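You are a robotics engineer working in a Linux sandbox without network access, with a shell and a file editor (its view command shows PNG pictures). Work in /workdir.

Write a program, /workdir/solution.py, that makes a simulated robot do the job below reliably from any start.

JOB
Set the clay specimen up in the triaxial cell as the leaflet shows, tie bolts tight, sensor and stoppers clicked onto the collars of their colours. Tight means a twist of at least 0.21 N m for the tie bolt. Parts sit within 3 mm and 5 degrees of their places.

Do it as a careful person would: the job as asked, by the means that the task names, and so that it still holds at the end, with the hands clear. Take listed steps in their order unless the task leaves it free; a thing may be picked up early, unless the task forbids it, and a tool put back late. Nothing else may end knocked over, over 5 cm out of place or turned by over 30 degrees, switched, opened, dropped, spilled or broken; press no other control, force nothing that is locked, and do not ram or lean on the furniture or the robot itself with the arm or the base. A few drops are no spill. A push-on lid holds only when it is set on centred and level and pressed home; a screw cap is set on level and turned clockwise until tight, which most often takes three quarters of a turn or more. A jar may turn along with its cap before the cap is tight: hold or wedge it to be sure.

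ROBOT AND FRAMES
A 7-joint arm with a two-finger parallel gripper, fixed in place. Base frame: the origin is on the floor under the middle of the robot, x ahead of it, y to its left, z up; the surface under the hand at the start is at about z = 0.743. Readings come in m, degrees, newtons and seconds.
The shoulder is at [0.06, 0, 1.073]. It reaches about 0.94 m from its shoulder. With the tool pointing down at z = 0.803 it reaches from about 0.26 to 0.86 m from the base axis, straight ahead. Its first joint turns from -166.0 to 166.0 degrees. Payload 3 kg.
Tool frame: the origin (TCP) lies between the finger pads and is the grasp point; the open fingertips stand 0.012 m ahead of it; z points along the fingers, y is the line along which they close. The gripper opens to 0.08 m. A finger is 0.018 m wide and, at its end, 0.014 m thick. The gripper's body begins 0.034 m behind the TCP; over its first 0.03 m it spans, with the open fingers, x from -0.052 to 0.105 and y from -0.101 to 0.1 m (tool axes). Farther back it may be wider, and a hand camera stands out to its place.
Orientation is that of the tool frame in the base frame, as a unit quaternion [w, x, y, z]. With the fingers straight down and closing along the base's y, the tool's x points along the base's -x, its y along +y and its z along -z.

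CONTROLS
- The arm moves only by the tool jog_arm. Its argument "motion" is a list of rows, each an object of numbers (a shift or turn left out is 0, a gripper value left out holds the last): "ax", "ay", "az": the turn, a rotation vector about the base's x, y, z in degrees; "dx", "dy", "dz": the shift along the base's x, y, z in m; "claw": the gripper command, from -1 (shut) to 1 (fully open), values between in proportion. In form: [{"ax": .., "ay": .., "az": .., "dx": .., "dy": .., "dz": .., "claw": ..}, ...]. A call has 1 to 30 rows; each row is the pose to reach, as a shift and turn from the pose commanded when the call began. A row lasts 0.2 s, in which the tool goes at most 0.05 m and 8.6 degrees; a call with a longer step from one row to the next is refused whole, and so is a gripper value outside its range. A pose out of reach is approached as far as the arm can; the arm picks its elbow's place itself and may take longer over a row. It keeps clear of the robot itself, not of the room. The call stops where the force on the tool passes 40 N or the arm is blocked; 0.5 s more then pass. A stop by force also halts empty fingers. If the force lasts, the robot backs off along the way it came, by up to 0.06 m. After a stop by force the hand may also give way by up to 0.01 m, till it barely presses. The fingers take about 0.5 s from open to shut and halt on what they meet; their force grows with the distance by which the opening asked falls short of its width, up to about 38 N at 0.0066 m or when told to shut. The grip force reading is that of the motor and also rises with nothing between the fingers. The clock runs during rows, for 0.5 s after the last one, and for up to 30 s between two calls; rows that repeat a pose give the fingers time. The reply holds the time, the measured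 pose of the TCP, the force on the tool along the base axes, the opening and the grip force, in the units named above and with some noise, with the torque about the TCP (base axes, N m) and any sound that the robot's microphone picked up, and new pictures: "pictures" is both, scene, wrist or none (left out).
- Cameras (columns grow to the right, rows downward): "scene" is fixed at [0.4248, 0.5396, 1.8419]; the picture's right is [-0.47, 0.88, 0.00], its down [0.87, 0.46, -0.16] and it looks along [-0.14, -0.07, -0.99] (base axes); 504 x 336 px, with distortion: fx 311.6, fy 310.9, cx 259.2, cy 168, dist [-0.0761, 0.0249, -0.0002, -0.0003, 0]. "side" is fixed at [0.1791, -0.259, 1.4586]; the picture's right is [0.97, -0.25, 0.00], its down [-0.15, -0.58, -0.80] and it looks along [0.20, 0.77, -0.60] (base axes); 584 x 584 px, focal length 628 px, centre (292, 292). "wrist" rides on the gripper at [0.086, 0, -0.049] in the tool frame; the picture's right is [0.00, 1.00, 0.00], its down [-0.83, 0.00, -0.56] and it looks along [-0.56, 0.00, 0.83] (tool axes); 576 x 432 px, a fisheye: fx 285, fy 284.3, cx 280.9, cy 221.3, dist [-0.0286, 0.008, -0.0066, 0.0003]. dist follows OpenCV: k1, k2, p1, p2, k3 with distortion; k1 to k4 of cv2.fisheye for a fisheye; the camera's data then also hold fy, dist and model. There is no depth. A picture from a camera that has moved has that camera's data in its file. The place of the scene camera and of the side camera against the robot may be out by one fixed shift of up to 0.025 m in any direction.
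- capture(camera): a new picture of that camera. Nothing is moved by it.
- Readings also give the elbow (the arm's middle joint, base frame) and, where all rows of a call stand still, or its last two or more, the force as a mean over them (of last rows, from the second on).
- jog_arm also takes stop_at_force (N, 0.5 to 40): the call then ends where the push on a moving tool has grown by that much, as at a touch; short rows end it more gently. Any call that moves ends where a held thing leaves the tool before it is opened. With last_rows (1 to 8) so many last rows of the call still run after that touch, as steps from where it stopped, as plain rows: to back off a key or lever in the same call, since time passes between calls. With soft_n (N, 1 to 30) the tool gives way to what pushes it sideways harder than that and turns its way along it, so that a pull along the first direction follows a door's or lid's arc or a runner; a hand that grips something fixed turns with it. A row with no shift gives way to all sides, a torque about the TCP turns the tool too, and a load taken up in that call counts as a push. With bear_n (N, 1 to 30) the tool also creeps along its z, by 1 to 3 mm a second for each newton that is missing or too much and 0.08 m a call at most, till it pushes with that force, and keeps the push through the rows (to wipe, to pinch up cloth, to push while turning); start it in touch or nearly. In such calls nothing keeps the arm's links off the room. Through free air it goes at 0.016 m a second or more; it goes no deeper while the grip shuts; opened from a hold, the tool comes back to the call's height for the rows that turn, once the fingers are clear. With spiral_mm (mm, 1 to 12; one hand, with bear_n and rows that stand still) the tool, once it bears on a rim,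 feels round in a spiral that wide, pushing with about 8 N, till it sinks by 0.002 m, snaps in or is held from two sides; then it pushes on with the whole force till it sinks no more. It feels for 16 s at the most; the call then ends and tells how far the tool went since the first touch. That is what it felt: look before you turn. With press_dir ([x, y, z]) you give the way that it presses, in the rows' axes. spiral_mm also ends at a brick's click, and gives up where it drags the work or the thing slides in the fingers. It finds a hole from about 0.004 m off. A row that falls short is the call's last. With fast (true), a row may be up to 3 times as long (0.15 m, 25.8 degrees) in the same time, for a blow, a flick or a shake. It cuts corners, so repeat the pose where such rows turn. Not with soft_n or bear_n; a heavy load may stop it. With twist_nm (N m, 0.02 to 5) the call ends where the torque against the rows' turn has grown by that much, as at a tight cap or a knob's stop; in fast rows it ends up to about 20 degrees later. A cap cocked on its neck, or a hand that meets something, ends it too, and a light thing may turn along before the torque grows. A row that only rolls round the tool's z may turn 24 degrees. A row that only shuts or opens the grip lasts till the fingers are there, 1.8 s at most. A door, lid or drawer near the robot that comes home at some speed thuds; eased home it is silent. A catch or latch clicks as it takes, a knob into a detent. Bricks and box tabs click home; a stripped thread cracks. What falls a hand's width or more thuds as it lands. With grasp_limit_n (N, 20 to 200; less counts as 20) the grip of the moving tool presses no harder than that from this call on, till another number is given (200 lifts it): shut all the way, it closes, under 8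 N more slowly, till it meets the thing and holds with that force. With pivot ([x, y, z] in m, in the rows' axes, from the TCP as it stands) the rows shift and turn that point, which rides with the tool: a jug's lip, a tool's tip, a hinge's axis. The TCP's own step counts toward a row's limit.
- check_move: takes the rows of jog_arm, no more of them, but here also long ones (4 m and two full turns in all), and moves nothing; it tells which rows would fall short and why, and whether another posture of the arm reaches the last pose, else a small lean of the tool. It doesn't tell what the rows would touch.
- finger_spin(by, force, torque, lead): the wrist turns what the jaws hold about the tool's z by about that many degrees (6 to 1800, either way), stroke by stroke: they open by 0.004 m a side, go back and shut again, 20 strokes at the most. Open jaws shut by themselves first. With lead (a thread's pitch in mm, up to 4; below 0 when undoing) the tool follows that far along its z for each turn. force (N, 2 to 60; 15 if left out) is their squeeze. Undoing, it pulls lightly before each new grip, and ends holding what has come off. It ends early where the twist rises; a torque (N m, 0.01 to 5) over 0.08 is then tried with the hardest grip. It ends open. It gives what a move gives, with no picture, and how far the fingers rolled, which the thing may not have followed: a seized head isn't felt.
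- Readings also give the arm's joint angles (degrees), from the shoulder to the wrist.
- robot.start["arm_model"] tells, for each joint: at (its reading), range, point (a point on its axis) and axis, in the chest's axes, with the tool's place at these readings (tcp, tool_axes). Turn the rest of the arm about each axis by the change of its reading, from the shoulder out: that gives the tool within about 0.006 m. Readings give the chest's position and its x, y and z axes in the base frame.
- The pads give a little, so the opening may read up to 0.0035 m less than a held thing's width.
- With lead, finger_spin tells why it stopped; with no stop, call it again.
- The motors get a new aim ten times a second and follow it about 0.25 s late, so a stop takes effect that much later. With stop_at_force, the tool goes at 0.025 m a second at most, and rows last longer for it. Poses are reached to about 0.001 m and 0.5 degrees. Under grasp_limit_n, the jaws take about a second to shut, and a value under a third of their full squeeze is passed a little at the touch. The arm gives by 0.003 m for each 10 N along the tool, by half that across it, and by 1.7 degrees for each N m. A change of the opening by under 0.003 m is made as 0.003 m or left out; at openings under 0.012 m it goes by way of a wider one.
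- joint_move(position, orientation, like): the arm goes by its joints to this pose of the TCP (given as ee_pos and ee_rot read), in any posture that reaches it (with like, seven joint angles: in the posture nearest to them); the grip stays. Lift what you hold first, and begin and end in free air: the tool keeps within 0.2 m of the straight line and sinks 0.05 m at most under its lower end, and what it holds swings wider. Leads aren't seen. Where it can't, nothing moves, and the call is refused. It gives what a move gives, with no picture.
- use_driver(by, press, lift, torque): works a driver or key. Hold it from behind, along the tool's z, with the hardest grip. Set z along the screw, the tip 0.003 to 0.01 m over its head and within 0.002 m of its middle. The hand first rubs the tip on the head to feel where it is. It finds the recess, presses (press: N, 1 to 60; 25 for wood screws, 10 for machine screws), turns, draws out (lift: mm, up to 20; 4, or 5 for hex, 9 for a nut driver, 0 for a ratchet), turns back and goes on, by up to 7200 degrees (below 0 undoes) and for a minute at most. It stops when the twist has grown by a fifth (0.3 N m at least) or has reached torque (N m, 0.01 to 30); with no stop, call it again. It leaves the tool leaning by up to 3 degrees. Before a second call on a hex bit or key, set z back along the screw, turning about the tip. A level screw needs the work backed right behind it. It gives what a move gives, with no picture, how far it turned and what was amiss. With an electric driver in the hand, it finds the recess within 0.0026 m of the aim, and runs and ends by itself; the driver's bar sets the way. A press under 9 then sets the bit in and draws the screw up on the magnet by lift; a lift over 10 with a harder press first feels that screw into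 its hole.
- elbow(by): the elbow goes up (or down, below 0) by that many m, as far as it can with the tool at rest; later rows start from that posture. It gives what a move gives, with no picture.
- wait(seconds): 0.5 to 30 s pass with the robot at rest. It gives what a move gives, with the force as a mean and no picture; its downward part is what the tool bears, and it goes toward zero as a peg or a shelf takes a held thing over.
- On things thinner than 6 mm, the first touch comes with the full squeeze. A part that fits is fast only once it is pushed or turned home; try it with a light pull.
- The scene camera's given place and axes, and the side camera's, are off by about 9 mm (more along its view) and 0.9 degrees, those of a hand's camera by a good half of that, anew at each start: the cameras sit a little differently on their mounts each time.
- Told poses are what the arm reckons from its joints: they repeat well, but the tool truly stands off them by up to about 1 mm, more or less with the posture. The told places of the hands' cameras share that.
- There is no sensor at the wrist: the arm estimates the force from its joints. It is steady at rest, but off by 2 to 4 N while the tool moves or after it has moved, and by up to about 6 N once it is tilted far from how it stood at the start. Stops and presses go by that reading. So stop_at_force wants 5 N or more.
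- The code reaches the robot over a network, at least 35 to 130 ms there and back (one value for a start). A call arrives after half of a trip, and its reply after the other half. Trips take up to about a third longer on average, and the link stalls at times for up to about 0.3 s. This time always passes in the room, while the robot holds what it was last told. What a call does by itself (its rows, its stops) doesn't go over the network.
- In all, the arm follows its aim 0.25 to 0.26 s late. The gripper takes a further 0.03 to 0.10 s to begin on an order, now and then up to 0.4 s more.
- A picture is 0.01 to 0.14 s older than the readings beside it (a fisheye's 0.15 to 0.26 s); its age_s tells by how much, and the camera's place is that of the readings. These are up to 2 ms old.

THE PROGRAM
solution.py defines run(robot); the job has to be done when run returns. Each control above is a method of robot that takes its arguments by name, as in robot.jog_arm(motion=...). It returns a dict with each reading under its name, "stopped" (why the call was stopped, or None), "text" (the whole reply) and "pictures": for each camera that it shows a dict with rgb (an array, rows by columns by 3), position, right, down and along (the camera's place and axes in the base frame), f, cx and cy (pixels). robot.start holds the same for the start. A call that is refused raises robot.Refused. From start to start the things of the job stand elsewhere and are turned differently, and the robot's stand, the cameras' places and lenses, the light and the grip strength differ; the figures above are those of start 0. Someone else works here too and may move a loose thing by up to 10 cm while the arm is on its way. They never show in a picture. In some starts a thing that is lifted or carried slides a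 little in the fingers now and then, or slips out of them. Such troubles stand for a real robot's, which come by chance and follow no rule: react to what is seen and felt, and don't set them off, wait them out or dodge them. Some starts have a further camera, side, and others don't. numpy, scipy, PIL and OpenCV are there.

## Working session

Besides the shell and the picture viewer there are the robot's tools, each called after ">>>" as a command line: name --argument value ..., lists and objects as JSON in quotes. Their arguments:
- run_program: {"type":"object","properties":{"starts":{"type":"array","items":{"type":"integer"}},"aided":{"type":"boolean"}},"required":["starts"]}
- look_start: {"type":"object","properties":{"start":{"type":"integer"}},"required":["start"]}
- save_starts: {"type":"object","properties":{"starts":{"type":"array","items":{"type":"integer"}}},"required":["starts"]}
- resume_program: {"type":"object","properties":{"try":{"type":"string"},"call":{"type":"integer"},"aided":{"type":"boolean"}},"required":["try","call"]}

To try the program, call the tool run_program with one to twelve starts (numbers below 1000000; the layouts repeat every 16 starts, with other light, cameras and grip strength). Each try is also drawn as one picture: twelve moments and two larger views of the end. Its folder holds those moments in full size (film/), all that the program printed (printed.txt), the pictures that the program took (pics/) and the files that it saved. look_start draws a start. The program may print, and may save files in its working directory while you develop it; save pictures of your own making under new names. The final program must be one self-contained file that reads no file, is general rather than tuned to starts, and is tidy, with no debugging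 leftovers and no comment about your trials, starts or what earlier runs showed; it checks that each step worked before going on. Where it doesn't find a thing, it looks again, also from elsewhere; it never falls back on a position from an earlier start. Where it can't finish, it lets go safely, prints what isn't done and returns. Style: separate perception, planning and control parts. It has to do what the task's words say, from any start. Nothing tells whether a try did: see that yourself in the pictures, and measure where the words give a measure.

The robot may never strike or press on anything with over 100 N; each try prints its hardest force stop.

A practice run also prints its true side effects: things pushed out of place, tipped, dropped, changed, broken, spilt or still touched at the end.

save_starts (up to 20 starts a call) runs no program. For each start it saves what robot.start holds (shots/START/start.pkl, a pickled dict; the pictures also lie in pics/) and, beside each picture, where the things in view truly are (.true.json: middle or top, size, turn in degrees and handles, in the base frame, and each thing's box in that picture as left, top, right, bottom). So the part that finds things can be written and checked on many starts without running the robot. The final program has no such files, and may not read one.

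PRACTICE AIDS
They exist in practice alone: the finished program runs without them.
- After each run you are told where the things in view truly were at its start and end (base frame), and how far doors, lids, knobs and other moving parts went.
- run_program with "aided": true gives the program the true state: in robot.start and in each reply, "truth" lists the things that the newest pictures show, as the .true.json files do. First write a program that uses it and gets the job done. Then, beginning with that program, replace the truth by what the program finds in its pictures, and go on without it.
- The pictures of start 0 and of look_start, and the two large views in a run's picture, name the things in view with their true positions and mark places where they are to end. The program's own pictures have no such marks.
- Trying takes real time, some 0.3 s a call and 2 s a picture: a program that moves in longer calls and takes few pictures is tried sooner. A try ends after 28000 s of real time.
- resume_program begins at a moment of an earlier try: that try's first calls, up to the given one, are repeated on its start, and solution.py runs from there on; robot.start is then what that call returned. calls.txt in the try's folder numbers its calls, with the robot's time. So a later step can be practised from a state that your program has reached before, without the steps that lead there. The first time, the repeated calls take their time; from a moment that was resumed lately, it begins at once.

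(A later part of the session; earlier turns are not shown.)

```bash
cd /workdir && cmp solution.py old/v14/solution.final && echo same && wc -l solution.py && python -m py_compile solution.py && echo compiled && grep -n -E "open\(|pickle|truth|np\.load|imwrite|\.save\(" solution.py | head; ls -dt */ | head -20
```

```text
same
2501 solution.py
compiled
__pycache__/
runs/
old/
src/
shots/
tmp/
pics/
start0/
```

```bash
cd /workdir && find . -name printed.txt -newer old/v14/solution.final 2>/dev/null | sort | head -30; echo ---; find . -name printed.txt -printf '%T@ %p\n' 2>/dev/null | sort -n | tail -14
```

```text
./runs/048_start127/printed.txt
./runs/048_start128/printed.txt
./runs/048_start129/printed.txt
./runs/048_start130/printed.txt
./runs/048_start131/printed.txt
./runs/048_start132/printed.txt
./runs/048_start133/printed.txt
./runs/048_start134/printed.txt
./runs/048_start135/printed.txt
./runs/048_start136/printed.txt
./runs/048_start137/printed.txt
./runs/048_start138/printed.txt
---
1799163427.3130991320 ./runs/047_start126/printed.txt
1799163677.6371096900 ./runs/047_start125/printed.txt
1799166443.1132263330 ./runs/048_start132/printed.txt
1799166481.1852279390 ./runs/048_start135/printed.txt
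1799166568.5012316220 ./runs/048_start127/printed.txt
1799166579.3972320810 ./runs/048_start128/printed.txt
1799166590.5252325510 ./runs/048_start133/printed.txt
1799166617.2612336780 ./runs/048_start136/printed.txt
1799166707.7972374970 ./runs/048_start134/printed.txt
1799166780.4732405630 ./runs/048_start129/printed.txt
1799166914.5892462190 ./runs/048_start130/printed.txt
1799166970.1532485630 ./runs/048_start131/printed.txt
1799166984.4132491640 ./runs/048_start137/printed.txt
1799167219.9132590970 ./runs/048_start138/printed.txt
```

```bash
cd /workdir/runs && for s in 136 137 138; do echo "=== $s"; ls 048_start$s; cat 048_start$s/printed.txt | cut -c1-220 | head -60; done; echo; grep -n -i -E "force on the tool|stopped|40 N" 048_start136/calls.txt | cut -c1-260 | head -20
```

```text
=== 136
calls.txt
film
film.png
pics
printed.txt
solution.py
Setback while trying to set the top platen in: the top platen slipped out of the fingers.
Setback while trying to set the red stopper in: the red stopper slipped out of the fingers.
The cell is set up.
=== 137
calls.txt
film
film.png
pics
printed.txt
solution.py
Setback while trying to set the tie bolt 2 in: the tie bolt 2 does not sit right.
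Setback while trying to set the tie bolt 2 in: the tie bolt 2 does not sit right.
The cell is set up.
=== 138
calls.txt
film
film.png
pics
printed.txt
solution.py
Setback while trying to set the red stopper in: the red stopper did not go down.
Setback while trying to check the cell: the red stopper did not go down.
The cell is set up.
```

```bash
cd /workdir/runs && for s in 127 128 129 130 131 132 133 134 135; do echo "=== $s"; cat 048_start$s/printed.txt | cut -c1-200 | head -30; done; head -5 048_start136/calls.txt | cut -c1-300
```

```text
=== 127
Setback while trying to set the red stopper in: the red stopper had left its place.
The cell is set up.
=== 128
The cell is set up.
=== 129
The cell is set up.
=== 130
The cell is set up.
=== 131
Setback while trying to set the pressure sensor in: the pressure sensor slipped out of the fingers.
The cell is set up.
=== 132
The cell is set up.
=== 133
The cell is set up.
=== 134
The cell is set up.
=== 135
Setback while trying to set the top platen in: the top platen slipped out of the fingers.
The cell is set up.
1 1.0 s jog_arm
2 3.6 s joint_move
3 5.1 s joint_move
4 6.0 s jog_arm
5 9.5 s joint_move
```

View /workdir/runs/048_start138/film.png

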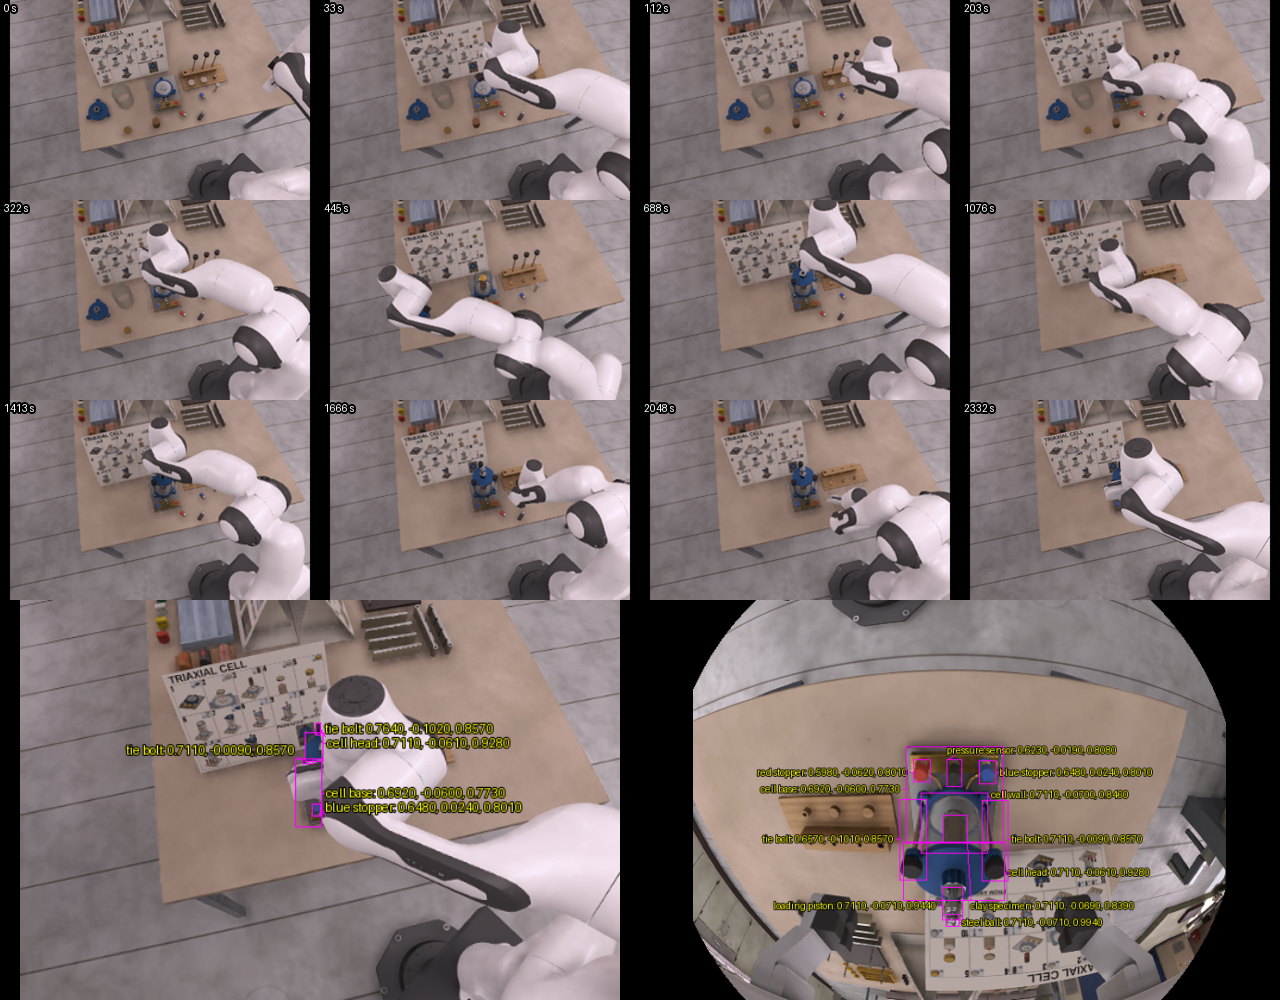

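View /workdir/runs/048_start136/film.png

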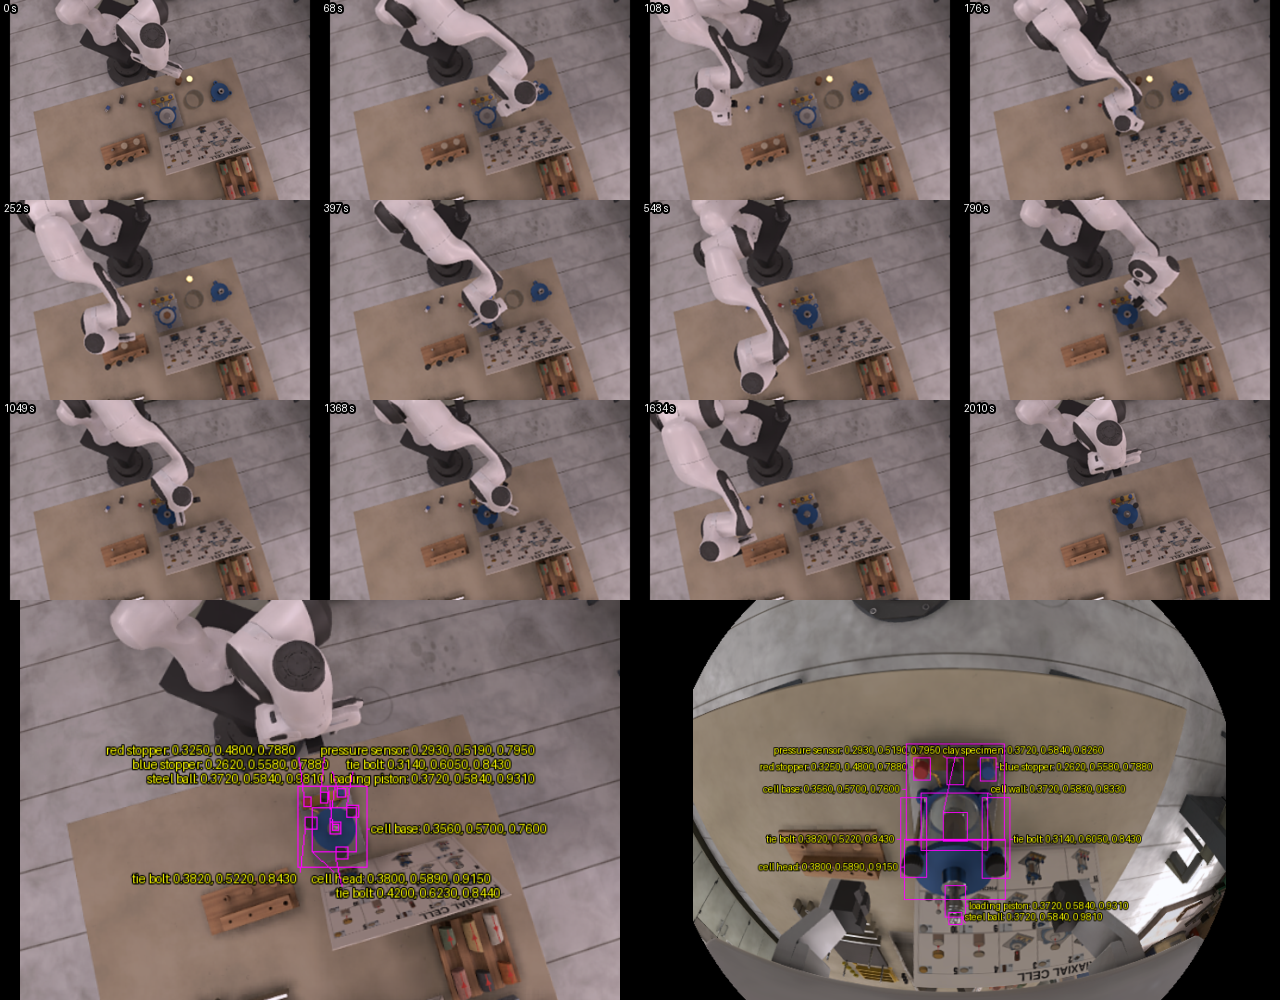

